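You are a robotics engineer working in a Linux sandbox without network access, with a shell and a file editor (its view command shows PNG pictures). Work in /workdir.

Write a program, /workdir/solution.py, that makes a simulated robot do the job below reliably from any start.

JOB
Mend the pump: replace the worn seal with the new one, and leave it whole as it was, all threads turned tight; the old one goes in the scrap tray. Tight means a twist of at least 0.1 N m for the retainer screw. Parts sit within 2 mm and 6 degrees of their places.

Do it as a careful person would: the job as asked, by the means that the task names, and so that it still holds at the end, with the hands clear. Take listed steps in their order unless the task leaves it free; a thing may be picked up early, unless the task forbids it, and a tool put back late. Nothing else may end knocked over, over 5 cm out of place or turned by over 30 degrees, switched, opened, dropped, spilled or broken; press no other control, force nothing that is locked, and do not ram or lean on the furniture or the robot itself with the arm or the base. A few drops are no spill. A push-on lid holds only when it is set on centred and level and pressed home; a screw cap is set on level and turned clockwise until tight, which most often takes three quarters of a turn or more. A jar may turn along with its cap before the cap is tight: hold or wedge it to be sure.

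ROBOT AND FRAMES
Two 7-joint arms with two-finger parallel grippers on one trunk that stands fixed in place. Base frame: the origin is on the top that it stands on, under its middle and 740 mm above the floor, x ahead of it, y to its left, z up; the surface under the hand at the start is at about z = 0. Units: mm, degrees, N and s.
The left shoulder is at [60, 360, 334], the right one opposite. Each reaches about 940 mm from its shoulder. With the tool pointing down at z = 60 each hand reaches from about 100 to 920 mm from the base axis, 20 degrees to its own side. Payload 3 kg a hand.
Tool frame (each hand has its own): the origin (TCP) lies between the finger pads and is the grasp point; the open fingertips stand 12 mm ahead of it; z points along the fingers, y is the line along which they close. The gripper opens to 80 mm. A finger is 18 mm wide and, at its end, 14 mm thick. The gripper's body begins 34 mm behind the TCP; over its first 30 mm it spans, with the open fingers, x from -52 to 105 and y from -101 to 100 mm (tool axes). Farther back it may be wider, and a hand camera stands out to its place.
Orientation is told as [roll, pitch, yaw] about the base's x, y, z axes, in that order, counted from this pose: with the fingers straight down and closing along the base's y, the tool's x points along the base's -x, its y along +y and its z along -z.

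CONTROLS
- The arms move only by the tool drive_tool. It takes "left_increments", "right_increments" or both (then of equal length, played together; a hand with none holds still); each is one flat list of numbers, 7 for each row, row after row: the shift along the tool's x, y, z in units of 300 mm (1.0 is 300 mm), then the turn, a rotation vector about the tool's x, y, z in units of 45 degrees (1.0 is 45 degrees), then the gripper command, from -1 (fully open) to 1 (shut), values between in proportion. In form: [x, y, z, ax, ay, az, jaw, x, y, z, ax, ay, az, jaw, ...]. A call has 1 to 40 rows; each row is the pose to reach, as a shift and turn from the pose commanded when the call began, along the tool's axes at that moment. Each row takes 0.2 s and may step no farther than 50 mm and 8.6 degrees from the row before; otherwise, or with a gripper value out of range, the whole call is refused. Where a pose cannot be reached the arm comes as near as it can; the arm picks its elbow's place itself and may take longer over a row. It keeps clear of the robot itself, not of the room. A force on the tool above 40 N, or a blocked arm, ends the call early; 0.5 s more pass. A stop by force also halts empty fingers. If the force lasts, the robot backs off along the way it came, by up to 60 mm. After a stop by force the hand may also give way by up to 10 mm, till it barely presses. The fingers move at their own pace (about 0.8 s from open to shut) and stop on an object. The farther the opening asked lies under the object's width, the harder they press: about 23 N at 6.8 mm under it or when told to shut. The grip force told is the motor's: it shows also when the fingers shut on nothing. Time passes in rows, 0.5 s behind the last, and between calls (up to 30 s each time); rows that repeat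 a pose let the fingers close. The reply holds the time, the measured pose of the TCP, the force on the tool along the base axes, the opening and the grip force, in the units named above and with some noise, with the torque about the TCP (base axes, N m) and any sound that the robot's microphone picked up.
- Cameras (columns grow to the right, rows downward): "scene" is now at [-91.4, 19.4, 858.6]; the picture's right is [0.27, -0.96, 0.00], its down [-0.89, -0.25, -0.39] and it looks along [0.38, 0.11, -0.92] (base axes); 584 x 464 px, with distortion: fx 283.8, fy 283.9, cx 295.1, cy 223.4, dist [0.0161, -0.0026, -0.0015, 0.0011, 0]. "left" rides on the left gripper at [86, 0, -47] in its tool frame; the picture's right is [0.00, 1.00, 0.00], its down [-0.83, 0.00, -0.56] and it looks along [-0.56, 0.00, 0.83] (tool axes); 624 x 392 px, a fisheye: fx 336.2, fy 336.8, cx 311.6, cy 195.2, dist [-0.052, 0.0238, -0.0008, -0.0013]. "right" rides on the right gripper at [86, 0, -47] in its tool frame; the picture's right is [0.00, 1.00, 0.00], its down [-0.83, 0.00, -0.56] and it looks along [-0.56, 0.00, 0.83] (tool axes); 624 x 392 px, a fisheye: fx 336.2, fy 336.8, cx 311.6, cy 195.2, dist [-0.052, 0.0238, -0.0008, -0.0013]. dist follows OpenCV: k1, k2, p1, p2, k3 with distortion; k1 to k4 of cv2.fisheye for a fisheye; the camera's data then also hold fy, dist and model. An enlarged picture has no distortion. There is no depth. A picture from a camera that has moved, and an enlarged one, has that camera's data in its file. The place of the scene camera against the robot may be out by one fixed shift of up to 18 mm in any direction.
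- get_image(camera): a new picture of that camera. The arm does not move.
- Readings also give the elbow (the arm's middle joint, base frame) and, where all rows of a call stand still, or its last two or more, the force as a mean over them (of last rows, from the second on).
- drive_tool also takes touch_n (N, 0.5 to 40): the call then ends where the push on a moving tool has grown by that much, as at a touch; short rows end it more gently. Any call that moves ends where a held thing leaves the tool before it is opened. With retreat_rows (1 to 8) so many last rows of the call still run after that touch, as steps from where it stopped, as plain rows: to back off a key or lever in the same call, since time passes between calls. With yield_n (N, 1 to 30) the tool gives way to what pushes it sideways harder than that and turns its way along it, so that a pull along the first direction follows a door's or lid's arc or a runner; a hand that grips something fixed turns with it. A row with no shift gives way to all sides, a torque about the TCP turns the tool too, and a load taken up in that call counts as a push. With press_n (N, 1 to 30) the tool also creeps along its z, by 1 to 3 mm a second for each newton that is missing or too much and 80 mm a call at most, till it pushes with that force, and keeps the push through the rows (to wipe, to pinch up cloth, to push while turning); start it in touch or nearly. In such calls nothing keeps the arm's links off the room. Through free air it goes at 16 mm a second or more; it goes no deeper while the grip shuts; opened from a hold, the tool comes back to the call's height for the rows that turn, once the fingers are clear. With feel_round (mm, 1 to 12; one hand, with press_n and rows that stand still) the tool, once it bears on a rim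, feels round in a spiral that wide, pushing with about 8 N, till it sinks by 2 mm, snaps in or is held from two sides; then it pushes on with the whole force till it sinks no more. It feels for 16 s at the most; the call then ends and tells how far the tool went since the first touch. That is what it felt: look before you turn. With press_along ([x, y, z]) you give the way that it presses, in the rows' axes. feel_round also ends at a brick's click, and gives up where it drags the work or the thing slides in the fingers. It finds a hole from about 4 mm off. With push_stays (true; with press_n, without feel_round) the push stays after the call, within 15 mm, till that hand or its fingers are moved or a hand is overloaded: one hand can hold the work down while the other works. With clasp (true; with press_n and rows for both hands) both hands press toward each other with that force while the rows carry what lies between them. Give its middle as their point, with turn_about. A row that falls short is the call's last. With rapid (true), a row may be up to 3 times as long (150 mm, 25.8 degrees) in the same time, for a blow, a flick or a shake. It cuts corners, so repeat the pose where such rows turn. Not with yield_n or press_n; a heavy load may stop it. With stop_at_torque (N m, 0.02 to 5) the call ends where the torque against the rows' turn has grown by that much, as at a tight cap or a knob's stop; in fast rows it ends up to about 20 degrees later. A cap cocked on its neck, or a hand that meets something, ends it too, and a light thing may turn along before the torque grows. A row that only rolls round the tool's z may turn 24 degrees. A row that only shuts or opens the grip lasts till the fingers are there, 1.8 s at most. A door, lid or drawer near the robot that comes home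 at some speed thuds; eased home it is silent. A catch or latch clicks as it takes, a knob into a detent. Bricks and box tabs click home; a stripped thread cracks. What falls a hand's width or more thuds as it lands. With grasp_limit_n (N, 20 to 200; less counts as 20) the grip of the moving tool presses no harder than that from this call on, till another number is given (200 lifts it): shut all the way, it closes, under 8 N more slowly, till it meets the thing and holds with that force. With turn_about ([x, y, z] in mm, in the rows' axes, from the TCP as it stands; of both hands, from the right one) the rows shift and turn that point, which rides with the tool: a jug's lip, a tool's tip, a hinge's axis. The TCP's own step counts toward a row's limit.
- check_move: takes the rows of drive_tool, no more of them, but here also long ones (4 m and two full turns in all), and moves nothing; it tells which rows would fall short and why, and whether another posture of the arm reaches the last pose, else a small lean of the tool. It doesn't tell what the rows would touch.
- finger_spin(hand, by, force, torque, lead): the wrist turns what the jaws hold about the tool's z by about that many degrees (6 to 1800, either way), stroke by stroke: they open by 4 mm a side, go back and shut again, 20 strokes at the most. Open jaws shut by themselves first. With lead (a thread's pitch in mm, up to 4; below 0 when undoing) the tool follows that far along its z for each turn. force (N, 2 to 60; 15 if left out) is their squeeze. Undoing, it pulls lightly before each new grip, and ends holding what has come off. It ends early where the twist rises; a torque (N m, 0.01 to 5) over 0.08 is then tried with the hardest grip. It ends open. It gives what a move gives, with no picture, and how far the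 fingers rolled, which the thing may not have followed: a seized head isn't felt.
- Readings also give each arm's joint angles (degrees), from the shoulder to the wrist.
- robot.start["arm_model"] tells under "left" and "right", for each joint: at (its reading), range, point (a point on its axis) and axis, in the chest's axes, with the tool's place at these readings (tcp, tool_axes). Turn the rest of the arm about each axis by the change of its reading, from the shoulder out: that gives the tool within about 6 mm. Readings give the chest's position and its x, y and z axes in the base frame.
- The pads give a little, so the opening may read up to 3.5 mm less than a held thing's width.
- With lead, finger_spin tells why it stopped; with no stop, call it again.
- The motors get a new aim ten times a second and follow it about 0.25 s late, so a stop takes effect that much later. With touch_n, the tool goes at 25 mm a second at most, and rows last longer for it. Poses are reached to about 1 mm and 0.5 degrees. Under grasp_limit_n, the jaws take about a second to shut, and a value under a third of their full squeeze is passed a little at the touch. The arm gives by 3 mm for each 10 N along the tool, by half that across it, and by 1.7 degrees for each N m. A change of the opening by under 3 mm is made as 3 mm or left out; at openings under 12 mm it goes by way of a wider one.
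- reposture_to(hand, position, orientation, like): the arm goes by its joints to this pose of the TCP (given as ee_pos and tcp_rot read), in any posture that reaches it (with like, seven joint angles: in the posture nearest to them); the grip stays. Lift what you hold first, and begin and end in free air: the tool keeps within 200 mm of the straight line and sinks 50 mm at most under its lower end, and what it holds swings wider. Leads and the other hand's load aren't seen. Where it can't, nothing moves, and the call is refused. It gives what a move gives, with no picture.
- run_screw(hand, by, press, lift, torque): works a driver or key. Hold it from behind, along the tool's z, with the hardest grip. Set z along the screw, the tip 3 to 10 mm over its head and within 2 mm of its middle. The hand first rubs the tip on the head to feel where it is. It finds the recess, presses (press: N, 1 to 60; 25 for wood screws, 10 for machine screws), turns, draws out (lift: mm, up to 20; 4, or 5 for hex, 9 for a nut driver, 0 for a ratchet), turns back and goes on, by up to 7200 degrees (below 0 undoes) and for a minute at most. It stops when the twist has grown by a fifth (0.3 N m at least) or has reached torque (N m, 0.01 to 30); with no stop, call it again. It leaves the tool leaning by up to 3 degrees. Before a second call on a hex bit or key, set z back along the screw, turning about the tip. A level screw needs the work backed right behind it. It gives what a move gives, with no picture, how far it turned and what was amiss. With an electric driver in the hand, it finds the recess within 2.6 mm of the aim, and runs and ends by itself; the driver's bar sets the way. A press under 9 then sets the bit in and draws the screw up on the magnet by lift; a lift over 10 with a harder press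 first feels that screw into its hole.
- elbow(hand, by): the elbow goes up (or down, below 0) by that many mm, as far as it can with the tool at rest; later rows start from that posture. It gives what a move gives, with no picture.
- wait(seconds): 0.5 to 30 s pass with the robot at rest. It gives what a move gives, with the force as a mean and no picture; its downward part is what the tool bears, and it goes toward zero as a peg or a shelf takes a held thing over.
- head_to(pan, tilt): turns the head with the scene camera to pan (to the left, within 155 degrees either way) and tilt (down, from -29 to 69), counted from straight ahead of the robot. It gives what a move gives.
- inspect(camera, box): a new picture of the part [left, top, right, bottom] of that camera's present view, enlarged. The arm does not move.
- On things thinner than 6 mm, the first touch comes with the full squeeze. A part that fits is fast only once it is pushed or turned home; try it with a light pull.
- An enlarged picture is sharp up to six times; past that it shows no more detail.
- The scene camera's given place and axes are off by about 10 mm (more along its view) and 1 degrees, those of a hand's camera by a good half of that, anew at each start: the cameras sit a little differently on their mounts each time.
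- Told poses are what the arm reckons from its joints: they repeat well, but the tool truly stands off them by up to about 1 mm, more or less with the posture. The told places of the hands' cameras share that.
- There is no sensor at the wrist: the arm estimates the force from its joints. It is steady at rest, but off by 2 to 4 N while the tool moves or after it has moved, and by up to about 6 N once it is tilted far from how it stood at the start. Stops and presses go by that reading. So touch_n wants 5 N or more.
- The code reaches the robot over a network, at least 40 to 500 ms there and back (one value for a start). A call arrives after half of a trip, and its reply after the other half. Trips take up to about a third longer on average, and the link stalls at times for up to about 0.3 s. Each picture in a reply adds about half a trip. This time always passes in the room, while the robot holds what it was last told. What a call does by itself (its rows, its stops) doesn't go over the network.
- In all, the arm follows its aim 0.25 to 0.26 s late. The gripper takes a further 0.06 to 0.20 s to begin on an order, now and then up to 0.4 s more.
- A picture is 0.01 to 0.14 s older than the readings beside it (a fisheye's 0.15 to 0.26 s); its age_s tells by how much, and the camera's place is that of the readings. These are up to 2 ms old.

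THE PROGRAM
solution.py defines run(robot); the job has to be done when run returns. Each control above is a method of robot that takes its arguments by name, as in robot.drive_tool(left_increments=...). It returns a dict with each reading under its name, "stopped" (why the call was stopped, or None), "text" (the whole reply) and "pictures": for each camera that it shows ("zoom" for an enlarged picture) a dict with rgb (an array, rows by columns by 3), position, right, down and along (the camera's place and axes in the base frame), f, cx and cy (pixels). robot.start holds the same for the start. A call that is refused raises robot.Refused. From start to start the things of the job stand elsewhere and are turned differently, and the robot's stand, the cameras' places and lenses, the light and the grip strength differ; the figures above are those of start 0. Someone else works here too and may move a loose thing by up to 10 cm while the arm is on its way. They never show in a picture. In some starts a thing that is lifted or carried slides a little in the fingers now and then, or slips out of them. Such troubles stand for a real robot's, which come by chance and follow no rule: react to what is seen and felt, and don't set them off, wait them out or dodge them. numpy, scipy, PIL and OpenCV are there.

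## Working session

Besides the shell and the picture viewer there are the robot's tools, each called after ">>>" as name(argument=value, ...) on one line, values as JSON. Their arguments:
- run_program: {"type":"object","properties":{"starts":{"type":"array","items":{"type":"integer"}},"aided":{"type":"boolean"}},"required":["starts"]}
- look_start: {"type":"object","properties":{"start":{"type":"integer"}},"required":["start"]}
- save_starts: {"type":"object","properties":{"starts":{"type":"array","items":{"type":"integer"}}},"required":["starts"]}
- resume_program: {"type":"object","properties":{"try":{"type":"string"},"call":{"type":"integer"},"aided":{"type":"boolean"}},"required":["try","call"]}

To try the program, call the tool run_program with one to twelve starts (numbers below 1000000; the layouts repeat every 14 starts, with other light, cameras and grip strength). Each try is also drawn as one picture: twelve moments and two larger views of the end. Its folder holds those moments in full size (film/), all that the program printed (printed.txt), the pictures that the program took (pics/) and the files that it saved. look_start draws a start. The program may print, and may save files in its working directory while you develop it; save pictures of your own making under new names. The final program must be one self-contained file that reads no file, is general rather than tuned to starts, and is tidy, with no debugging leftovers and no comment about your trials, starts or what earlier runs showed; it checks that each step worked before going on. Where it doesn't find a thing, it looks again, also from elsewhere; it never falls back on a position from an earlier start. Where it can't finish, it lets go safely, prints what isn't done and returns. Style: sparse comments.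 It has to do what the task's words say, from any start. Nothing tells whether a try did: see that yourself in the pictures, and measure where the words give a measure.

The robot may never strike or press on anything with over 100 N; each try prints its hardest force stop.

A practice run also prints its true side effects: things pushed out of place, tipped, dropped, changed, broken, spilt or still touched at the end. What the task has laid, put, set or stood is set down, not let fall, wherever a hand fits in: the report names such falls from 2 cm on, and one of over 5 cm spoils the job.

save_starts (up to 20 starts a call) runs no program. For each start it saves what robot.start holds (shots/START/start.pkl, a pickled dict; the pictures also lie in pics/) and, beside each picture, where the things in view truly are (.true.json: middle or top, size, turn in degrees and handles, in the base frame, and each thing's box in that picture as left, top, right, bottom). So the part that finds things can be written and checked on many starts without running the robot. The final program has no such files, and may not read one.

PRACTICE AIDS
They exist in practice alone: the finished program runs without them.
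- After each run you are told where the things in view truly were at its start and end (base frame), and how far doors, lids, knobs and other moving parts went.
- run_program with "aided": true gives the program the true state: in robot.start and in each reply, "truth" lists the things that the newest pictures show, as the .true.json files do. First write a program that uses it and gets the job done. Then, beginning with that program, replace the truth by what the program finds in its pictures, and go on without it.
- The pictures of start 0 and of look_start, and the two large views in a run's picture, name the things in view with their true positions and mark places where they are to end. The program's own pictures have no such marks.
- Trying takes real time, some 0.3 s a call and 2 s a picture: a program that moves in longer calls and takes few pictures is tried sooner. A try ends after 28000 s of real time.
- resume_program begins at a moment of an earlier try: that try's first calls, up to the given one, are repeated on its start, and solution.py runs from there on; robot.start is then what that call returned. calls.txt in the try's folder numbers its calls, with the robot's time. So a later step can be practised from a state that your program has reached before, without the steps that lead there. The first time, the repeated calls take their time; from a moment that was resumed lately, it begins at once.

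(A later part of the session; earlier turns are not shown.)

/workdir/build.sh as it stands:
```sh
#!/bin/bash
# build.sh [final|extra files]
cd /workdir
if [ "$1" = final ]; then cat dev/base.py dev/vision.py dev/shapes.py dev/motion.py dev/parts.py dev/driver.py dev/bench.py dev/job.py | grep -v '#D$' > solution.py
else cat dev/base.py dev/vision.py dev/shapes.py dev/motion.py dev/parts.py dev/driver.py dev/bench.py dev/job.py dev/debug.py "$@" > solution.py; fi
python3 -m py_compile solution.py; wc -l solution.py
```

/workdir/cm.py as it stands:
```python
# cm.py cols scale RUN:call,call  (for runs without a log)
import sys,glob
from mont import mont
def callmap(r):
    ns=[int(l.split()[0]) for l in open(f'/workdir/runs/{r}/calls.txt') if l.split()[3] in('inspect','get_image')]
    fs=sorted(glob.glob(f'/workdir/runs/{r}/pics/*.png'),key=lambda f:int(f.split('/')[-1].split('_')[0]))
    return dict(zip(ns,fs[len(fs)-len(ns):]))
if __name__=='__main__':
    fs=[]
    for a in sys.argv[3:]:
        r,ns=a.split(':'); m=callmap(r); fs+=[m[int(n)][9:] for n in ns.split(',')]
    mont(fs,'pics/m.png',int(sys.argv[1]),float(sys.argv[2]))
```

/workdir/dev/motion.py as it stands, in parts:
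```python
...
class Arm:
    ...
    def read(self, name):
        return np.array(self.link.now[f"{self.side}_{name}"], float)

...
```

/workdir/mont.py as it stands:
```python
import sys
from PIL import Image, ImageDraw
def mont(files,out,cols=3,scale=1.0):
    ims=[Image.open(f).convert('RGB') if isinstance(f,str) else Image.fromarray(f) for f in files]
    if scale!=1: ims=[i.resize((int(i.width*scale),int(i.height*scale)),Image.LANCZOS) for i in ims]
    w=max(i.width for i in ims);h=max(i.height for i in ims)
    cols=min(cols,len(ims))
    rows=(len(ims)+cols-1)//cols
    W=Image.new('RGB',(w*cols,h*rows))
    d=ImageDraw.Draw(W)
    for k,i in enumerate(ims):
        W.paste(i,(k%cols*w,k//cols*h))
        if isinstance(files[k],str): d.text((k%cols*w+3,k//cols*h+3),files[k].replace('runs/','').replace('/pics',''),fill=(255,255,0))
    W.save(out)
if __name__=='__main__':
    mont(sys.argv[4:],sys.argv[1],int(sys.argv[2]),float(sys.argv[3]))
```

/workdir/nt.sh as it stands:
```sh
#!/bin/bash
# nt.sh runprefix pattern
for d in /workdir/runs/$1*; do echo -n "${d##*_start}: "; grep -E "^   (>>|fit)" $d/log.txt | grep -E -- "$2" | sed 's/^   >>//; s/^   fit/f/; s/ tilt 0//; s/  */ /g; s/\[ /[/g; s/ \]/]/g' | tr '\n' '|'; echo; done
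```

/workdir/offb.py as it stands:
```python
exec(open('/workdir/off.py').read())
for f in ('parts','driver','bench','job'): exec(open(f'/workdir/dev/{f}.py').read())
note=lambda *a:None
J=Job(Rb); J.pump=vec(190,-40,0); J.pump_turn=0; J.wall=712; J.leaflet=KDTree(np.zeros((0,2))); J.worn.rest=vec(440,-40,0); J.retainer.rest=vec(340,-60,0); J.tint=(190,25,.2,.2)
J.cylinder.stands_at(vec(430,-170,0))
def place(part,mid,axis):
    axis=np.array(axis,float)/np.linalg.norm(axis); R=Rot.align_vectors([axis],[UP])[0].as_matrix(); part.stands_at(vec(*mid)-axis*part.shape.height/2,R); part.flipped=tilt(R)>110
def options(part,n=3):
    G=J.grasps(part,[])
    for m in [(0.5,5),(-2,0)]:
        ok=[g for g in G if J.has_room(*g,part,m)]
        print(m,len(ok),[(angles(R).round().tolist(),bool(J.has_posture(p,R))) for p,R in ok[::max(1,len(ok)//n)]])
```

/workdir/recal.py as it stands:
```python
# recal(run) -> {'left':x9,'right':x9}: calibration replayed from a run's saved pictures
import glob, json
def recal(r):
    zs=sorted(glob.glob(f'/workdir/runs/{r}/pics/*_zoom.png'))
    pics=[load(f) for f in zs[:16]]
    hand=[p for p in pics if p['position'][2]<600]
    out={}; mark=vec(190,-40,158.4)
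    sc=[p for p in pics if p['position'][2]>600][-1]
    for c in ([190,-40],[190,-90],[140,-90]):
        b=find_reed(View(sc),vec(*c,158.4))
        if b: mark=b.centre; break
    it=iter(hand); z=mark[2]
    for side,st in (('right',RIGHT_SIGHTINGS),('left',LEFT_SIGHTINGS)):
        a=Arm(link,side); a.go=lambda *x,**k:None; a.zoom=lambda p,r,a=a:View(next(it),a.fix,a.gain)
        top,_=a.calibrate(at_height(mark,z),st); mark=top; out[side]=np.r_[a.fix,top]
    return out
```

```bash
cd /workdir && grep -B8 -A14 'grasp failed' runs/055_start8401/log.txt | sed 's/ q \[[^]]*\]//' | cut -c1-200; ./nt.sh 055 'stays' | cut -c1-200
```

```text
147 drive l 282.6 [252.7, -260.2, 72.5] [-0.1, 0.4, -175.0] F [0.3, -0.3, 0.2] Tz -0.16 g 60.9 0.1   
148 inspect left
   fit148 SEAL 2 [ 249.6 -260.1   15.4] [-1.8  0.1  0. ] tilt 0 yaw 0.0 score 0.71
   fit148 SEAL 2 [ 249.6 -260.1   15.4] [-0.  0.  0.] tilt 0 yaw 0.0 score 0.71
149 drive l 284.2 [249.0, -260.0, 63.5] [0.1, 0.0, -175.0] F [1.7, -0.5, 0.0] Tz -0.2 g 60.9 0.2   
150 drive l 287.0 [249.6, -260.3, 28.3] [0.1, -0.1, -175.0] F [-0.8, -1.1, 0.0] Tz -0.23 g 60.9 0.1 {'touch_n': 12}  
151 drive l 288.5 [249.6, -260.2, 28.2] [0.1, -0.1, -175.0] F [-0.7, -1.0, -0.1] Tz -0.24 g 42.9 0.0 {'grasp_limit_n': 25}  
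152 drive l 289.6 [249.6, -260.2, 28.1] [0.1, -0.1, -175.0] F [-0.7, -1.1, 0.0] Tz -0.24 g 61.4 0.2 {'grasp_limit_n': 200}  
   >>152 !!! grasp failed new seal [-0.  -0.1 -0.3]
153 drive l 291.6 [250.3, -259.6, 73.6] [0.1, -0.1, -175.0] F [0.8, 0.7, -0.9] Tz -0.07 g 61.4 0.0   
154 drive l 294.7 [319.3, -80.5, 229.9] [0.0, 0.0, -161.6] F [0.8, 0.4, 0.1] Tz -0.18 g 61.4 0.1   
155 drive l 296.6 [319.7, -79.3, 230.4] [0.0, 0.0, 168.7] F [0.1, 0.3, 0.4] Tz -0.16 g 61.4 0.0   
156 check_move every row is in reach
157 drive l 299.8 [248.9, -260.6, 73.3] [0.1, -0.1, 155.0] F [0.0, -0.4, -0.9] Tz -0.24 g 61.4 0.1   
158 inspect left
   fit158 SEAL 2 [ 249.6 -259.7   15.4] [-0.   0.5  0. ] tilt 0 yaw 0.0 score 0.69
   fit158 SEAL 2 [ 249.6 -259.7   15.4] [-0.  0.  0.] tilt 0 yaw 0.0 score 0.69
159 drive l 301.6 [250.1, -259.1, 63.7] [0.1, -0.1, 155.0] F [0.3, -0.6, 0.3] Tz -0.24 g 61.4 0.1   
160 drive l 304.3 [250.1, -260.0, 28.3] [0.1, 0.0, 155.0] F [-0.3, -0.2, 0.4] Tz -0.21 g 61.4 0.2 {'touch_n': 12}  
161 drive l 305.8 [249.7, -260.1, 28.1] [-0.2, 0.2, 155.1] F [0.9, -0.6, -0.6] Tz -0.31 g 42.5 11.4 {'grasp_limit_n': 25}  
162 drive l 307.9 [249.5, -260.4, 38.1] [-0.2, 0.2, 155.1] F [0.7, 0.1, -0.7] Tz -0.25 g 42.5 11.1   
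      T: new seal ([250.0, -260.0, 30.0], -90.0, 0)
163 drive l 309.0 [249.6, -260.4, 49.2] [-0.2, 0.3, 155.1] F [1.1, -1.2, -0.4] Tz -0.17 g 42.5 11.5   
8400: 107 stays 0.74 0.36|
8401: 104 stays 0.88 0.41|
8402: 104 stays 0.82 0.23|
8403: 104 stays 0.88 0.19|
8404: 105 stays 0.89 0.27|
8405: 104 stays 0.16 0.85|114 stays 0.8 0.29|
8406: 104 stays 0.83 0.23|
8407: 104 stays 0.91 0.36|
8410: 106 stays 0.87 0.31|
8411: 125 stays 0.16 0.85|135 stays 0.16 0.51|145 stays 0.8 0.18|
8412: 105 stays 0.12 0.85|115 stays 0.14 0.51|125 stays 0.15 0.84|135 stays 0.89 0.31|
8413: 104 stays 0.89 0.37|
```

```bash
cd /workdir && ./build.sh final && awk 'length>120' solution.py; grep -nE 'truth|true\(|note\(|log\(|open\(|pickle|#D|traceback' solution.py; python3 -m pyflakes solution.py 2>&1 | head; grep -n '#' solution.py; cp solution.py final_056.py; python3 -c "import solution"
```

```text
1630 solution.py
437:def in_the_open(view, tint, place, radius):
1243:                if fresh and possible and in_the_open(view, self.tint, place, part.size / 2):
python3.13: No module named pyflakes
79:# Heights over the bench.
83:# The pump about its piston, as x and y ranges and a height.
87:# Joint angles.
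95:# Where the right hand waits: empty, with the driver, and with the driver during a search.
101:# Yaw, pitch, and how far the tool stands aside and back from what it looks at.
870:            # Propped on its bar, the driver lies on an edge; it is then rolled to bring its pad up.
```

>>> run_program(starts=[42000,42001,42002,42003,42004,42005,42007,42008,42009,42011,42012,42013])

```text
start 42000: the program ran to its end; ended at 552 s after 300 calls; force stops 0; side effects: none; picture: runs/056_start42000/film.png
truly, at the start (base frame, mm): new seal middle [250.0, -260.0, 20.0], turned -90.0 degrees; finned cylinder middle [190.0, -40.0, 134.0], turned -90.0 degrees; cup seal leaflet middle [483.0, 404.0, 133.0], turned -93.0 degrees; electric cross screwdriver middle [211.0, 390.0, 159.0], turned -90.0 degrees
truly, at the end (base frame, mm): new seal middle [190.0, -39.0, 134.0], turned -156.0 degrees; seal retainer middle [190.0, -40.0, 139.0], turned -91.0 degrees; finned cylinder middle [189.0, -40.0, 134.0], turned -90.0 degrees; retainer screw middle [189.0, -40.0, 137.0], turned -179.0 degrees; worn seal middle [256.0, 599.0, 8.0], turned 149.0 degrees; scrap tray top [250.0, 600.0, 4.0], turned 180.0 degrees; electric cross screwdriver middle [212.0, 389.0, 159.0], turned -90.0 degrees; cup seal leaflet middle [483.0, 404.0, 133.0], turned -93.0 degrees
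truly, parts that move: way bar (green end pushed in: it drives in; red: o slides from -5 (shut) to 5 (open) mm: -5 at the start, -5 to 5 on the way, -5 at the end; electric cross screwdriver shaft turns from 0 (shut) to 360 (open) degrees: -0 at the start, -0 to 5428.6 on the way, 3226.9 at the end
The pump is mended.

start 42001: the program ran to its end; ended at 559 s after 288 calls; force stops 0; side effects: none; picture: runs/056_start42001/film.png
truly, at the start (base frame, mm): new seal middle [250.0, -260.0, 20.0], turned -90.0 degrees; finned cylinder middle [190.0, -40.0, 134.0], turned -90.0 degrees; scrap tray top [250.0, 600.0, 4.0], turned -180.0 degrees; cup seal leaflet middle [497.0, 444.0, 133.0], turned -79.0 degrees; electric cross screwdriver middle [211.0, 390.0, 159.0], turned -90.0 degrees
truly, at the end (base frame, mm): new seal middle [190.0, -40.0, 134.0], turned -155.0 degrees; seal retainer middle [190.0, -40.0, 139.0], turned -91.0 degrees; finned cylinder middle [190.0, -40.0, 134.0], turned -90.0 degrees; retainer screw middle [190.0, -40.0, 137.0], turned -57.0 degrees; worn seal middle [256.0, 601.0, 8.0], turned 148.0 degrees; scrap tray top [250.0, 600.0, 4.0], turned -180.0 degrees; electric cross screwdriver middle [212.0, 390.0, 159.0], turned -91.0 degrees
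truly, parts that move: way bar (green end pushed in: it drives in; red: o slides from -5 (shut) to 5 (open) mm: -5 at the start, -5 to 5 on the way, -5 at the end; electric cross screwdriver shaft turns from 0 (shut) to 360 (open) degrees: -0 at the start, -0 to 5544.3 on the way, 3234.2 at the end
The pump is mended.

start 42002: the program ran to its end; ended at 560 s after 286 calls; force stops 0; side effects: none; picture: runs/056_start42002/film.png
truly, at the start (base frame, mm): new seal middle [250.0, -310.0, 20.0], turned -90.0 degrees; finned cylinder middle [190.0, -90.0, 134.0], turned -90.0 degrees; cup seal leaflet middle [473.0, 410.0, 133.0], turned -89.0 degrees; electric cross screwdriver middle [211.0, 340.0, 159.0], turned -90.0 degrees
truly, at the end (base frame, mm): new seal middle [190.0, -91.0, 134.0], turned -155.0 degrees; seal retainer middle [190.0, -91.0, 139.0], turned -90.0 degrees; finned cylinder middle [191.0, -91.0, 134.0], turned -90.0 degrees; retainer screw middle [190.0, -91.0, 137.0], turned 76.0 degrees; worn seal middle [254.0, 548.0, 8.0], turned 150.0 degrees; scrap tray top [250.0, 550.0, 4.0], turned 180.0 degrees; electric cross screwdriver middle [212.0, 341.0, 159.0], turned -90.0 degrees; cup seal leaflet middle [473.0, 410.0, 133.0], turned -89.0 degrees; way bar (green end pushed in: it drives in; red: o middle [216.0, 341.0, 108.0], slid to -5.0 (shut -5.0, open 5.0)
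truly, parts that move: way bar (green end pushed in: it drives in; red: o slides from -5 (shut) to 5 (open) mm: -5 at the start, -5 to 5 on the way, -5 at the end; electric cross screwdriver shaft turns from 0 (shut) to 360 (open) degrees: -0 at the start, -0 to 6768.6 on the way, 4542.9 at the end
The pump is mended.

start 42003: the program ran to its end; ended at 634 s after 288 calls; force stops 0; side effects: none; picture: runs/056_start42003/film.png
truly, at the start (base frame, mm): new seal middle [250.0, -260.0, 20.0], turned -90.0 degrees; finned cylinder middle [190.0, -40.0, 134.0], turned -90.0 degrees; scrap tray top [250.0, 600.0, 4.0], turned -180.0 degrees; cup seal leaflet middle [492.0, 430.0, 133.0], turned -96.0 degrees; electric cross screwdriver middle [211.0, 390.0, 159.0], turned -90.0 degrees; way bar (green end pushed in: it drives in; red: o middle [216.0, 390.0, 108.0], slid to -5.0 (shut -5.0, open 5.0); electric cross screwdriver shaft middle [210.0, 390.0, 55.0], turned to -0.0 degrees (shut 0.0, open 360.0); tool block middle [210.0, 390.0, 35.0], turned -90.0 degrees
truly, at the end (base frame, mm): new seal middle [190.0, -40.0, 134.0], turned -156.0 degrees; seal retainer middle [190.0, -40.0, 139.0], turned -91.0 degrees; finned cylinder middle [190.0, -41.0, 134.0], turned -90.0 degrees; retainer screw middle [189.0, -40.0, 137.0], turned 72.0 degrees; worn seal middle [255.0, 600.0, 8.0], turned 150.0 degrees; scrap tray top [250.0, 600.0, 4.0], turned 180.0 degrees; electric cross screwdriver middle [212.0, 388.0, 159.0], turned -90.0 degrees
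truly, parts that move: way bar (green end pushed in: it drives in; red: o slides from -5 (shut) to 5 (open) mm: -5 at the start, -5 to 5 on the way, -5 at the end; electric cross screwdriver shaft turns from 0 (shut) to 360 (open) degrees: -0 at the start, -0 to 6738.2 on the way, 4446 at the end
The pump is mended.

start 42004: the program ran to its end; ended at 375 s after 207 calls; force stops 0; side effects: rs worn was dropped, not set down; picture: runs/056_start42004/film.png
truly, at the start (base frame, mm): new seal middle [250.0, -260.0, 20.0], turned -90.0 degrees; finned cylinder middle [190.0, -40.0, 134.0], turned -90.0 degrees; scrap tray top [250.0, 600.0, 4.0], turned 180.0 degrees; cup seal leaflet middle [514.0, 377.0, 133.0], turned -100.0 degrees; electric cross screwdriver middle [211.0, 390.0, 159.0], turned -90.0 degrees; tool block middle [210.0, 390.0, 35.0], turned -90.0 degrees
truly, at the end (base frame, mm): new seal middle [250.0, -260.0, 20.0], turned -90.0 degrees; seal retainer middle [339.0, -60.0, 8.0], turned -90.0 degrees; finned cylinder middle [428.0, -171.0, 24.0], turned -89.0 degrees; retainer screw middle [338.0, -59.0, 13.0], turned 46.0 degrees; worn seal middle [343.0, 159.0, 4.0], turned -146.0 degrees; scrap tray top [250.0, 600.0, 4.0], turned 180.0 degrees
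truly, parts that move: way bar (green end pushed in: it drives in; red: o slides from -5 (shut) to 5 (open) mm: -5 at the start, -5 to -5 on the way, -5 at the end; electric cross screwdriver shaft turns from 0 (shut) to 360 (open) degrees: -0 at the start, -0 to 5632.6 on the way, 5632.6 at the end
Stopped: the left arm falls short. Not done: scrap the worn seal, fit the new seal, refit the retainer, tighten the screw, put the driver back, refit the cylinder.

start 42005: the program ran to its end; ended at 592 s after 319 calls; force stops 0; side effects: none; picture: runs/056_start42005/film.png
truly, at the start (base frame, mm): new seal middle [250.0, -260.0, 20.0], turned -90.0 degrees; finned cylinder middle [190.0, -40.0, 134.0], turned -90.0 degrees; scrap tray top [250.0, 600.0, 4.0], turned 180.0 degrees; cup seal leaflet middle [574.0, 384.0, 133.0], turned -91.0 degrees; electric cross screwdriver middle [211.0, 390.0, 159.0], turned -90.0 degrees; way bar (green end pushed in: it drives in; red: o middle [216.0, 390.0, 108.0], slid to -5.0 (shut -5.0, open 5.0)
truly, at the end (base frame, mm): new seal middle [189.0, -40.0, 134.0], turned -157.0 degrees; seal retainer middle [189.0, -40.0, 139.0], turned -91.0 degrees; finned cylinder middle [189.0, -40.0, 134.0], turned -90.0 degrees; retainer screw middle [189.0, -40.0, 137.0], turned -31.0 degrees; worn seal middle [255.0, 602.0, 8.0], turned 146.0 degrees; scrap tray top [250.0, 600.0, 4.0], turned 180.0 degrees; electric cross screwdriver middle [213.0, 388.0, 159.0], turned -90.0 degrees; cup seal leaflet middle [574.0, 384.0, 133.0], turned -91.0 degrees
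truly, parts that move: way bar (green end pushed in: it drives in; red: o slides from -5 (shut) to 5 (open) mm: -5 at the start, -5 to 5 on the way, -5 at the end; electric cross screwdriver shaft turns from 0 (shut) to 360 (open) degrees: -0 at the start, -0 to 4850.6 on the way, 2629.8 at the end
The pump is mended.

start 42007: the program ran to its end; ended at 546 s after 284 calls; force stops 0; side effects: none; picture: runs/056_start42007/film.png
truly, at the start (base frame, mm): new seal middle [250.0, -260.0, 20.0], turned -90.0 degrees; finned cylinder middle [190.0, -40.0, 134.0], turned -90.0 degrees; scrap tray top [250.0, 600.0, 4.0], turned -180.0 degrees; cup seal leaflet middle [454.0, 336.0, 133.0], turned -80.0 degrees; electric cross screwdriver middle [211.0, 390.0, 159.0], turned -90.0 degrees; way bar (green end pushed in: it drives in; red: o middle [216.0, 390.0, 108.0], slid to -5.0 (shut -5.0, open 5.0); electric cross screwdriver shaft middle [210.0, 390.0, 55.0], turned to -0.0 degrees (shut 0.0, open 360.0); tool block middle [210.0, 390.0, 35.0], turned -90.0 degrees
truly, at the end (base frame, mm): new seal middle [189.0, -40.0, 134.0], turned -155.0 degrees; seal retainer middle [189.0, -41.0, 139.0], turned -92.0 degrees; finned cylinder middle [189.0, -41.0, 134.0], turned -90.0 degrees; retainer screw middle [190.0, -40.0, 137.0], turned -54.0 degrees; worn seal middle [254.0, 598.0, 8.0], turned 146.0 degrees; scrap tray top [250.0, 600.0, 4.0], turned -180.0 degrees; cup seal leaflet middle [454.0, 336.0, 133.0], turned -80.0 degrees; electric cross screwdriver middle [212.0, 388.0, 159.0], turned -90.0 degrees
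truly, parts that move: way bar (green end pushed in: it drives in; red: o slides from -5 (shut) to 5 (open) mm: -5 at the start, -5 to 5 on the way, -5 at the end; electric cross screwdriver shaft turns from 0 (shut) to 360 (open) degrees: -0 at the start, -0 to 4831.8 on the way, 2609.7 at the end
The pump is mended.

start 42008: the program ran to its end; ended at 658 s after 359 calls; force stops 0; side effects: none; picture: runs/056_start42008/film.png
truly, at the start (base frame, mm): new seal middle [250.0, -260.0, 20.0], turned -90.0 degrees; finned cylinder middle [190.0, -40.0, 134.0], turned -90.0 degrees; cup seal leaflet middle [443.0, 465.0, 133.0], turned -97.0 degrees; electric cross screwdriver middle [211.0, 390.0, 159.0], turned -90.0 degrees
truly, at the end (base frame, mm): new seal middle [191.0, -41.0, 134.0], turned -162.0 degrees; seal retainer middle [191.0, -41.0, 139.0], turned -102.0 degrees; finned cylinder middle [191.0, -41.0, 134.0], turned -90.0 degrees; retainer screw middle [190.0, -41.0, 137.0], turned -10.0 degrees; worn seal middle [257.0, 598.0, 8.0], turned 149.0 degrees; scrap tray top [250.0, 600.0, 4.0], turned 180.0 degrees; electric cross screwdriver middle [213.0, 390.0, 159.0], turned -91.0 degrees
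truly, parts that move: way bar (green end pushed in: it drives in; red: o slides from -5 (shut) to 5 (open) mm: -5 at the start, -5 to 5 on the way, -5 at the end; electric cross screwdriver shaft turns from 0 (shut) to 360 (open) degrees: -0 at the start, -0 to 6341.3 on the way, 4075.6 at the end
The pump is mended.

start 42009: the program ran to its end; ended at 895 s after 454 calls; force stops 0; side effects: none; picture: runs/056_start42009/film.png
truly, at the start (base frame, mm): new seal middle [250.0, -260.0, 20.0], turned -90.0 degrees; finned cylinder middle [190.0, -40.0, 134.0], turned -90.0 degrees; scrap tray top [250.0, 600.0, 4.0], turned 180.0 degrees; cup seal leaflet middle [519.0, 352.0, 133.0], turned -90.0 degrees; electric cross screwdriver middle [211.0, 390.0, 159.0], turned -90.0 degrees; returned twin pump middle [181.0, 20.0, 120.0], turned -90.0 degrees; tool block middle [210.0, 390.0, 35.0], turned -90.0 degrees
truly, at the end (base frame, mm): new seal middle [190.0, -40.0, 134.0], turned -164.0 degrees; seal retainer middle [190.0, -41.0, 139.0], turned -90.0 degrees; finned cylinder middle [190.0, -40.0, 134.0], turned -90.0 degrees; retainer screw middle [190.0, -40.0, 137.0], turned 75.0 degrees; worn seal middle [256.0, 598.0, 8.0], turned -169.0 degrees; scrap tray top [250.0, 600.0, 4.0], turned 180.0 degrees; cup seal leaflet middle [519.0, 352.0, 133.0], turned -90.0 degrees; electric cross screwdriver middle [209.0, 392.0, 159.0], turned -90.0 degrees
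truly, parts that move: way bar (green end pushed in: it drives in; red: o slides from -5 (shut) to 5 (open) mm: -5 at the start, -5 to 5 on the way, -5 at the end; electric cross screwdriver shaft turns from 0 (shut) to 360 (open) degrees: -0 at the start, -0 to 5688.7 on the way, 3466.8 at the end
The pump is mended.

start 42011: the program ran to its end; ended at 610 s after 305 calls; force stops 0; side effects: none; picture: runs/056_start42011/film.png
truly, at the start (base frame, mm): new seal middle [250.0, -310.0, 20.0], turned -90.0 degrees; finned cylinder middle [190.0, -90.0, 134.0], turned -90.0 degrees; cup seal leaflet middle [522.0, 214.0, 133.0], turned -77.0 degrees
truly, at the end (base frame, mm): new seal middle [190.0, -90.0, 134.0], turned -155.0 degrees; seal retainer middle [189.0, -91.0, 139.0], turned -91.0 degrees; finned cylinder middle [189.0, -90.0, 134.0], turned -90.0 degrees; retainer screw middle [189.0, -90.0, 137.0], turned 20.0 degrees; worn seal middle [255.0, 548.0, 8.0], turned 148.0 degrees; scrap tray top [250.0, 550.0, 4.0], turned -180.0 degrees; cup seal leaflet middle [522.0, 214.0, 133.0], turned -77.0 degrees; electric cross screwdriver middle [212.0, 339.0, 159.0], turned -90.0 degrees; way bar (green end pushed in: it drives in; red: o middle [216.0, 339.0, 108.0], slid to -5.0 (shut -5.0, open 5.0)
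truly, parts that move: way bar (green end pushed in: it drives in; red: o slides from -5 (shut) to 5 (open) mm: -5 at the start, -5 to 5 on the way, -5 at the end; electric cross screwdriver shaft turns from 0 (shut) to 360 (open) degrees: -0 at the start, -0 to 6008.6 on the way, 3785.8 at the end
The pump is mended.

start 42012: the program ran to its end; ended at 600 s after 291 calls; force stops 0; side effects: none; picture: runs/056_start42012/film.png
truly, at the start (base frame, mm): new seal middle [200.0, -310.0, 20.0], turned -90.0 degrees; finned cylinder middle [140.0, -90.0, 134.0], turned -90.0 degrees; scrap tray top [200.0, 550.0, 4.0], turned -180.0 degrees; cup seal leaflet middle [404.0, 323.0, 133.0], turned -104.0 degrees; electric cross screwdriver middle [199.0, 333.0, 159.0], turned -101.0 degrees; way bar (green end pushed in: it drives in; red: o middle [205.0, 332.0, 109.0], slid to -5.0 (shut -5.0, open 5.0)
truly, at the end (base frame, mm): new seal middle [141.0, -91.0, 134.0], turned -161.0 degrees; seal retainer middle [141.0, -91.0, 139.0], turned -90.0 degrees; finned cylinder middle [141.0, -91.0, 134.0], turned -90.0 degrees; retainer screw middle [140.0, -91.0, 137.0], turned -130.0 degrees; worn seal middle [204.0, 545.0, 8.0], turned 151.0 degrees; scrap tray top [200.0, 550.0, 4.0], turned -180.0 degrees; electric cross screwdriver middle [202.0, 334.0, 159.0], turned -102.0 degrees; cup seal leaflet middle [404.0, 323.0, 133.0], turned -104.0 degrees
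truly, parts that move: way bar (green end pushed in: it drives in; red: o slides from -5 (shut) to 5 (open) mm: -5 at the start, -5 to 5 on the way, -5 at the end; electric cross screwdriver shaft turns from 0 (shut) to 360 (open) degrees: -0 at the start, -0 to 5518.9 on the way, 3282.9 at the end
The pump is mended.

start 42013: the program ran to its end; ended at 557 s after 284 calls; force stops 0; side effects: none; picture: runs/056_start42013/film.png
truly, at the start (base frame, mm): new seal middle [250.0, -260.0, 20.0], turned -90.0 degrees; finned cylinder middle [190.0, -40.0, 134.0], turned -90.0 degrees; scrap tray top [250.0, 600.0, 4.0], turned -180.0 degrees; cup seal leaflet middle [466.0, 429.0, 133.0], turned -104.0 degrees; electric cross screwdriver middle [211.0, 390.0, 159.0], turned -90.0 degrees; way bar (green end pushed in: it drives in; red: o middle [216.0, 390.0, 108.0], slid to -5.0 (shut -5.0, open 5.0); electric cross screwdriver shaft middle [210.0, 390.0, 55.0], turned to -0.0 degrees (shut 0.0, open 360.0); tool block middle [210.0, 390.0, 35.0], turned -90.0 degrees; returned twin pump middle [181.0, 20.0, 120.0], turned -90.0 degrees
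truly, at the end (base frame, mm): new seal middle [190.0, -40.0, 134.0], turned -156.0 degrees; seal retainer middle [190.0, -40.0, 139.0], turned -90.0 degrees; finned cylinder middle [190.0, -40.0, 134.0], turned -90.0 degrees; retainer screw middle [190.0, -40.0, 137.0], turned 34.0 degrees; worn seal middle [257.0, 599.0, 8.0], turned 149.0 degrees; scrap tray top [250.0, 600.0, 4.0], turned 180.0 degrees; electric cross screwdriver middle [210.0, 392.0, 159.0], turned -90.0 degrees
truly, parts that move: way bar (green end pushed in: it drives in; red: o slides from -5 (shut) to 5 (open) mm: -5 at the start, -5 to 5 on the way, -5 at the end; electric cross screwdriver shaft turns from 0 (shut) to 360 (open) degrees: -0 at the start, -0 to 5642.2 on the way, 3430.3 at the end
The pump is mended.
```

```bash
cd /workdir && tail -n +118 runs/056_start42004/calls.txt | awk '{printf "%s %s %s;", $1,$2,substr($4,1,5)}'; python3 - <<'E'
from cm import callmap
from mont import mont
m=callmap('056_start42004'); ks=[k for k in m if k>112]; print(ks)
mont([m[k][9:] for k in ks],'pics/m.png',4,0.6)
exec(open('offb.py').read()); exec(open('recal.py').read())
F=recal('056_start42004'); print({k:v.round(3).tolist() for k,v in F.items()})
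E
```

```text
118 212.1 drive;119 213.4 drive;120 213.5 inspe;121 214.8 drive;122 217.4 drive;123 219.2 drive;124 223.0 drive;125 223.1 inspe;126 224.6 drive;127 224.8 check;128 227.4 drive;129 228.8 drive;130 231.6 drive;131 232.8 drive;132 234.6 drive;133 234.6 inspe;134 237.5 drive;135 237.6 inspe;136 238.9 drive;137 241.5 drive;138 243.6 drive;139 245.6 drive;140 246.6 drive;141 248.6 drive;142 252.8 drive;143 253.8 drive;144 256.4 drive;145 257.8 drive;146 260.1 drive;147 261.1 drive;148 261.2 get_i;149 261.5 check;150 263.5 drive;151 263.6 inspe;152 263.8 check;153 265.4 drive;154 265.5 inspe;155 269.8 get_i;156 272.8 drive;157 274.1 repos;158 276.7 drive;159 277.9 repos;160 278.0 check;161 281.9 drive;162 282.0 inspe;163 283.2 drive;164 284.9 drive;165 285.9 drive;166 287.7 drive;167 291.9 drive;168 295.4 drive;169 295.5 check;170 299.3 drive;171 299.4 inspe;172 300.6 drive;173 301.6 drive;174 302.6 drive;175 304.4 drive;176 309.7 drive;177 313.3 drive;178 313.4 check;179 316.1 drive;180 317.7 drive;181 319.5 drive;182 321.6 drive;183 322.8 repos;184 328.5 drive;185 331.1 drive;186 331.2 inspe;187 335.0 drive;188 336.6 repos;189 339.0 drive;190 342.7 drive;191 345.0 repos;192 346.0 drive;193 346.0 get_i;194 346.3 inspe;195 348.0 drive;196 348.1 inspe;197 349.7 drive;198 352.1 drive;199 357.1 drive;200 358.3 drive;201 360.3 drive;202 361.9 drive;203 364.7 repos;204 368.3 drive;205 369.6 repos;206 373.6 drive;207 375.2 repos;[115, 120, 125, 133, 135, 148, 151, 154, 155, 162, 171, 186, 193, 194, 196]
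{'right': [-2.152, 5.971, 8.513, 0.04, -0.152, -0.207, 190.609, -40.867, 160.172], 'left': [-7.583, 3.089, 8.336, 0.839, -0.078, 0.004, 189.331, -40.262, 159.491]}
```

View /workdir/pics/m.png

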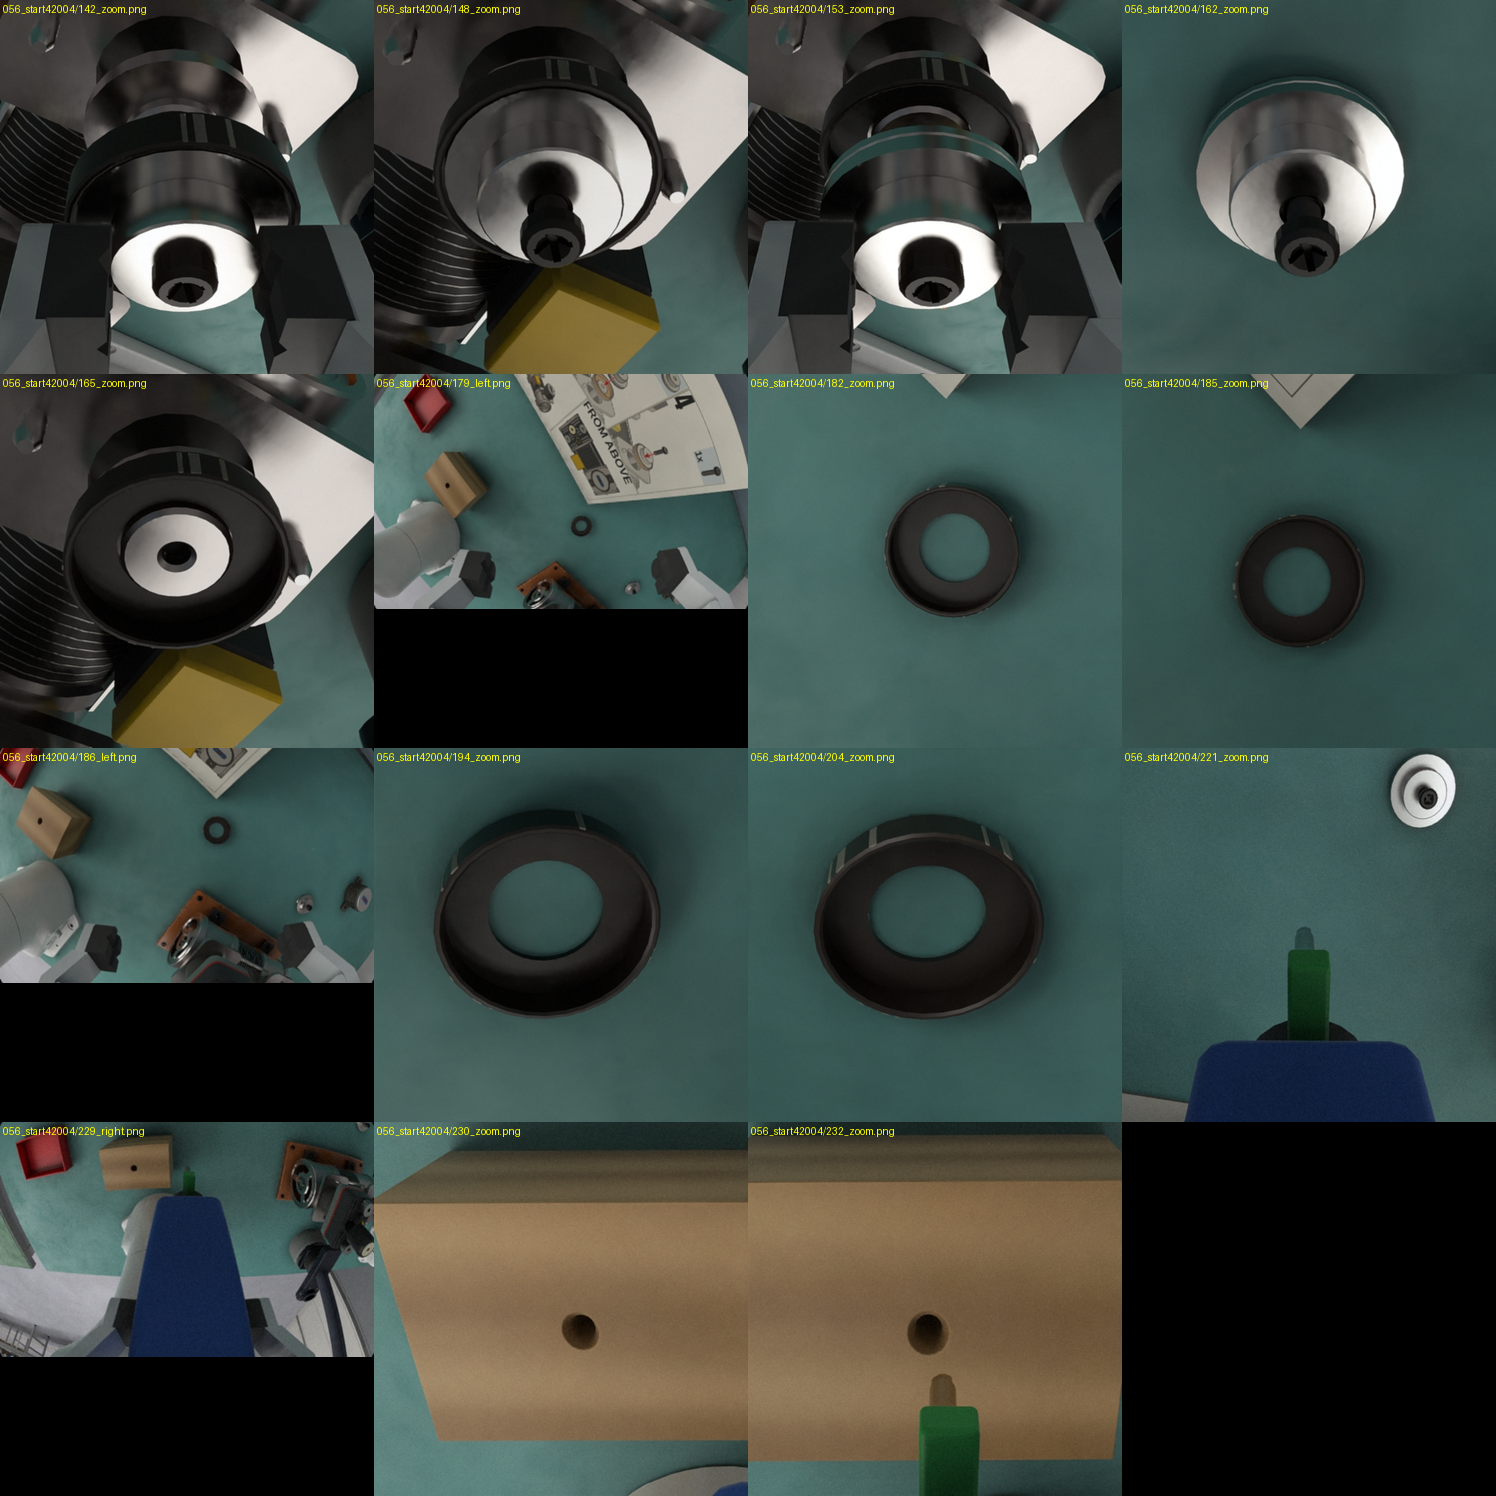

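```bash
cd /workdir && cat > solution.py <<E
def run(robot):
    print("\n".join(l for l in robot.start['text'].split("\n") if not l.startswith(('right','chest','head')))[:1100])
    robot.get_image(camera='scene')
    robot.inspect(camera='scene',box=[120,80,400,330])
E
```

```text
(no output)
```

>>> resume_program(try="056_start42004", call=164)

```text
start 42004: the program ran to its end; ended at 285 s after 2 calls; force stops 0; side effects: rs block power is still touched; rs worn was dropped, not set down; picture: runs/057_start42004/film.png
truly, at the start (base frame, mm): new seal middle [250.0, -260.0, 20.0], turned -90.0 degrees; finned cylinder middle [190.0, -40.0, 134.0], turned -90.0 degrees; scrap tray top [250.0, 600.0, 4.0], turned 180.0 degrees; cup seal leaflet middle [514.0, 377.0, 133.0], turned -100.0 degrees; electric cross screwdriver middle [211.0, 390.0, 159.0], turned -90.0 degrees; tool block middle [210.0, 390.0, 35.0], turned -90.0 degrees
truly, at the end (base frame, mm): new seal middle [250.0, -260.0, 20.0], turned -90.0 degrees; seal retainer middle [339.0, -60.0, 8.0], turned -90.0 degrees; finned cylinder middle [428.0, -171.0, 24.0], turned -89.0 degrees; retainer screw middle [338.0, -59.0, 13.0], turned 46.0 degrees; worn seal middle [343.0, 159.0, 4.0], turned -146.0 degrees; scrap tray top [250.0, 600.0, 4.0], turned 180.0 degrees; electric cross screwdriver middle [487.0, -402.0, 359.0], turned 125.0 degrees; way bar (green end pushed in: it drives in; red: o middle [479.0, -409.0, 309.0], slid to -5.0 (shut -5.0, open 5.0); electric cross screwdriver shaft middle [478.0, -409.0, 256.0], turned to 5542.6 degrees (shut 0.0, open 360.0); returned twin pump middle [181.0, 19.0, 120.0], turned -90.0 degrees; tool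 block middle [210.0, 390.0, 35.0], turned -90.0 degrees; cup seal leaflet middle [514.0, 377.0, 133.0], turned -100.0 degrees; cross screwdriver middle [150.0, -240.0, 15.0], turned -97.0 degrees
truly, parts that move: way bar (green end pushed in: it drives in; red: o slides from -5 (shut) to 5 (open) mm: -5 at the start, -5 to -5 on the way, -5 at the end; electric cross screwdriver shaft turns from 0 (shut) to 360 (open) degrees: 5542.6 at the start, 5542.6 to 5542.6 on the way, 5542.6 at the end
clock: 284.9
left_ee_pos: [342.0, 159.7, 36.1]
left_tcp_rot: [3.8, 8.3, 170.9]
left_contact_force: [0.6, 0.4, 0.4]
left_ft_torque: [-0.06, 0.11, 0.02]
left_finger_gap: 60.9
left_grasp_force: 0.1
left_joint angles: [34.8, 16.1, 1.9, 167.3, 4.5, -12.6, -157.3]
left_elbow: [195.9, 261.9, 615.1]
left joints allow a turn about the tool's z of: [130.0, -350.0]
the left forearm leant on something, up to 20 N
stops so far: 1
stopped in row 6 (left hand): the arm was blocked; the commanded pose is now the measured one
```

>>> resume_program(try="056_start42004", call=173)

```text
start 42004: the program ran to its end; ended at 302 s after 2 calls; force stops 0; side effects: rs block power is still touched; rs pump is still touched; rs worn was dropped, not set down; picture: runs/058_start42004/film.png
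truly, at the start (base frame, mm): new seal middle [250.0, -260.0, 20.0], turned -90.0 degrees; finned cylinder middle [190.0, -40.0, 134.0], turned -90.0 degrees; scrap tray top [250.0, 600.0, 4.0], turned 180.0 degrees; cup seal leaflet middle [514.0, 377.0, 133.0], turned -100.0 degrees; electric cross screwdriver middle [211.0, 390.0, 159.0], turned -90.0 degrees; tool block middle [210.0, 390.0, 35.0], turned -90.0 degrees
truly, at the end (base frame, mm): new seal middle [250.0, -260.0, 20.0], turned -90.0 degrees; seal retainer middle [339.0, -60.0, 8.0], turned -90.0 degrees; finned cylinder middle [428.0, -171.0, 24.0], turned -89.0 degrees; retainer screw middle [338.0, -59.0, 13.0], turned 46.0 degrees; worn seal middle [343.0, 159.0, 4.0], turned -146.0 degrees; electric cross screwdriver middle [487.0, -402.0, 359.0], turned 125.0 degrees; way bar (green end pushed in: it drives in; red: o middle [479.0, -409.0, 309.0], slid to -5.0 (shut -5.0, open 5.0); electric cross screwdriver shaft middle [478.0, -409.0, 256.0], turned to 5542.6 degrees (shut 0.0, open 360.0); returned twin pump middle [181.0, 19.0, 120.0], turned -90.0 degrees; tool block middle [210.0, 390.0, 35.0], turned -90.0 degrees; cup seal leaflet middle [514.0, 377.0, 133.0], turned -100.0 degrees; cross screwdriver middle [150.0, -240.0, 15.0], turned -97.0 degrees
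truly, parts that move: way bar (green end pushed in: it drives in; red: o slides from -5 (shut) to 5 (open) mm: -5 at the start, -5 to -5 on the way, -5 at the end; electric cross screwdriver shaft turns from 0 (shut) to 360 (open) degrees: 5542.6 at the start, 5542.6 to 5542.6 on the way, 5542.6 at the end
clock: 301.6
left_ee_pos: [343.3, 159.1, 48.4]
left_tcp_rot: [-0.2, 3.8, -99.7]
left_contact_force: [-0.5, 0.1, 0.6]
left_ft_torque: [-0.05, -0.2, 0.05]
left_finger_gap: 60.9
left_grasp_force: 0.1
left_joint angles: [52.9, 11.0, -15.7, 162.7, -2.1, 8.7, -60.2]
left_elbow: [160.9, 262.9, 629.1]
left joints allow a turn about the tool's z of: [200.0, -230.0]
the left forearm leant on something, up to 36 N
hardest press of base, trunk or arm so far: 31 N
stops so far: 2
stopped in row 2 (left hand): the arm was blocked (forearm on something outside); the commanded pose is now the measured one
```

>>> resume_program(try="056_start42004", call=179)

```text
start 42004: the program ran to its end; ended at 316 s after 2 calls; force stops 0; side effects: rs block power is still touched; rs worn was dropped, not set down; picture: runs/059_start42004/film.png
truly, at the start (base frame, mm): new seal middle [250.0, -260.0, 20.0], turned -90.0 degrees; finned cylinder middle [190.0, -40.0, 134.0], turned -90.0 degrees; scrap tray top [250.0, 600.0, 4.0], turned 180.0 degrees; cup seal leaflet middle [514.0, 377.0, 133.0], turned -100.0 degrees; electric cross screwdriver middle [211.0, 390.0, 159.0], turned -90.0 degrees; tool block middle [210.0, 390.0, 35.0], turned -90.0 degrees
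truly, at the end (base frame, mm): new seal middle [250.0, -260.0, 20.0], turned -90.0 degrees; seal retainer middle [339.0, -60.0, 8.0], turned -90.0 degrees; finned cylinder middle [428.0, -171.0, 24.0], turned -89.0 degrees; retainer screw middle [338.0, -59.0, 13.0], turned 46.0 degrees; worn seal middle [343.0, 159.0, 4.0], turned -146.0 degrees; scrap tray top [250.0, 600.0, 4.0], turned 180.0 degrees; electric cross screwdriver middle [487.0, -403.0, 359.0], turned 125.0 degrees; way bar (green end pushed in: it drives in; red: o middle [479.0, -409.0, 309.0], slid to -5.0 (shut -5.0, open 5.0); electric cross screwdriver shaft middle [478.0, -409.0, 256.0], turned to 5542.6 degrees (shut 0.0, open 360.0); returned twin pump middle [181.0, 19.0, 120.0], turned -90.0 degrees; cup seal leaflet middle [514.0, 377.0, 133.0], turned -100.0 degrees; tool block middle [210.0, 390.0, 35.0], turned -90.0 degrees
truly, parts that move: way bar (green end pushed in: it drives in; red: o slides from -5 (shut) to 5 (open) mm: -5 at the start, -5 to -5 on the way, -5 at the end; electric cross screwdriver shaft turns from 0 (shut) to 360 (open) degrees: 5542.6 at the start, 5542.6 to 5542.6 on the way, 5542.6 at the end
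clock: 316.1
left_ee_pos: [340.1, 159.3, 265.0]
left_tcp_rot: [0.9, 35.4, 170.4]
left_contact_force: [0.9, 0.7, 1.2]
left_ft_torque: [-0.01, 0.09, -0.04]
left_finger_gap: 60.9
left_grasp_force: 0.1
left_joint angles: [69.2, -52.1, -38.1, 173.9, -78.6, 42.8, -96.5]
left_elbow: [32.9, 573.9, 580.1]
left hand out of reach, approached as far as the arm can: row 10 (row 10: the arm would meet the robot's body; short by 27.0 mm and 0.0 degrees)
left joints allow a turn about the tool's z of: [10.0, -210.0]
hardest press of base, trunk or arm so far: 31 N
stops so far: 2
```

```bash
cd /workdir && cp final_056.py solution.py; python3 mont.py pics/m.png 3 0.9 runs/05[7-9]_start42004/pics/*zoom.png
```

```text
(no output)
```

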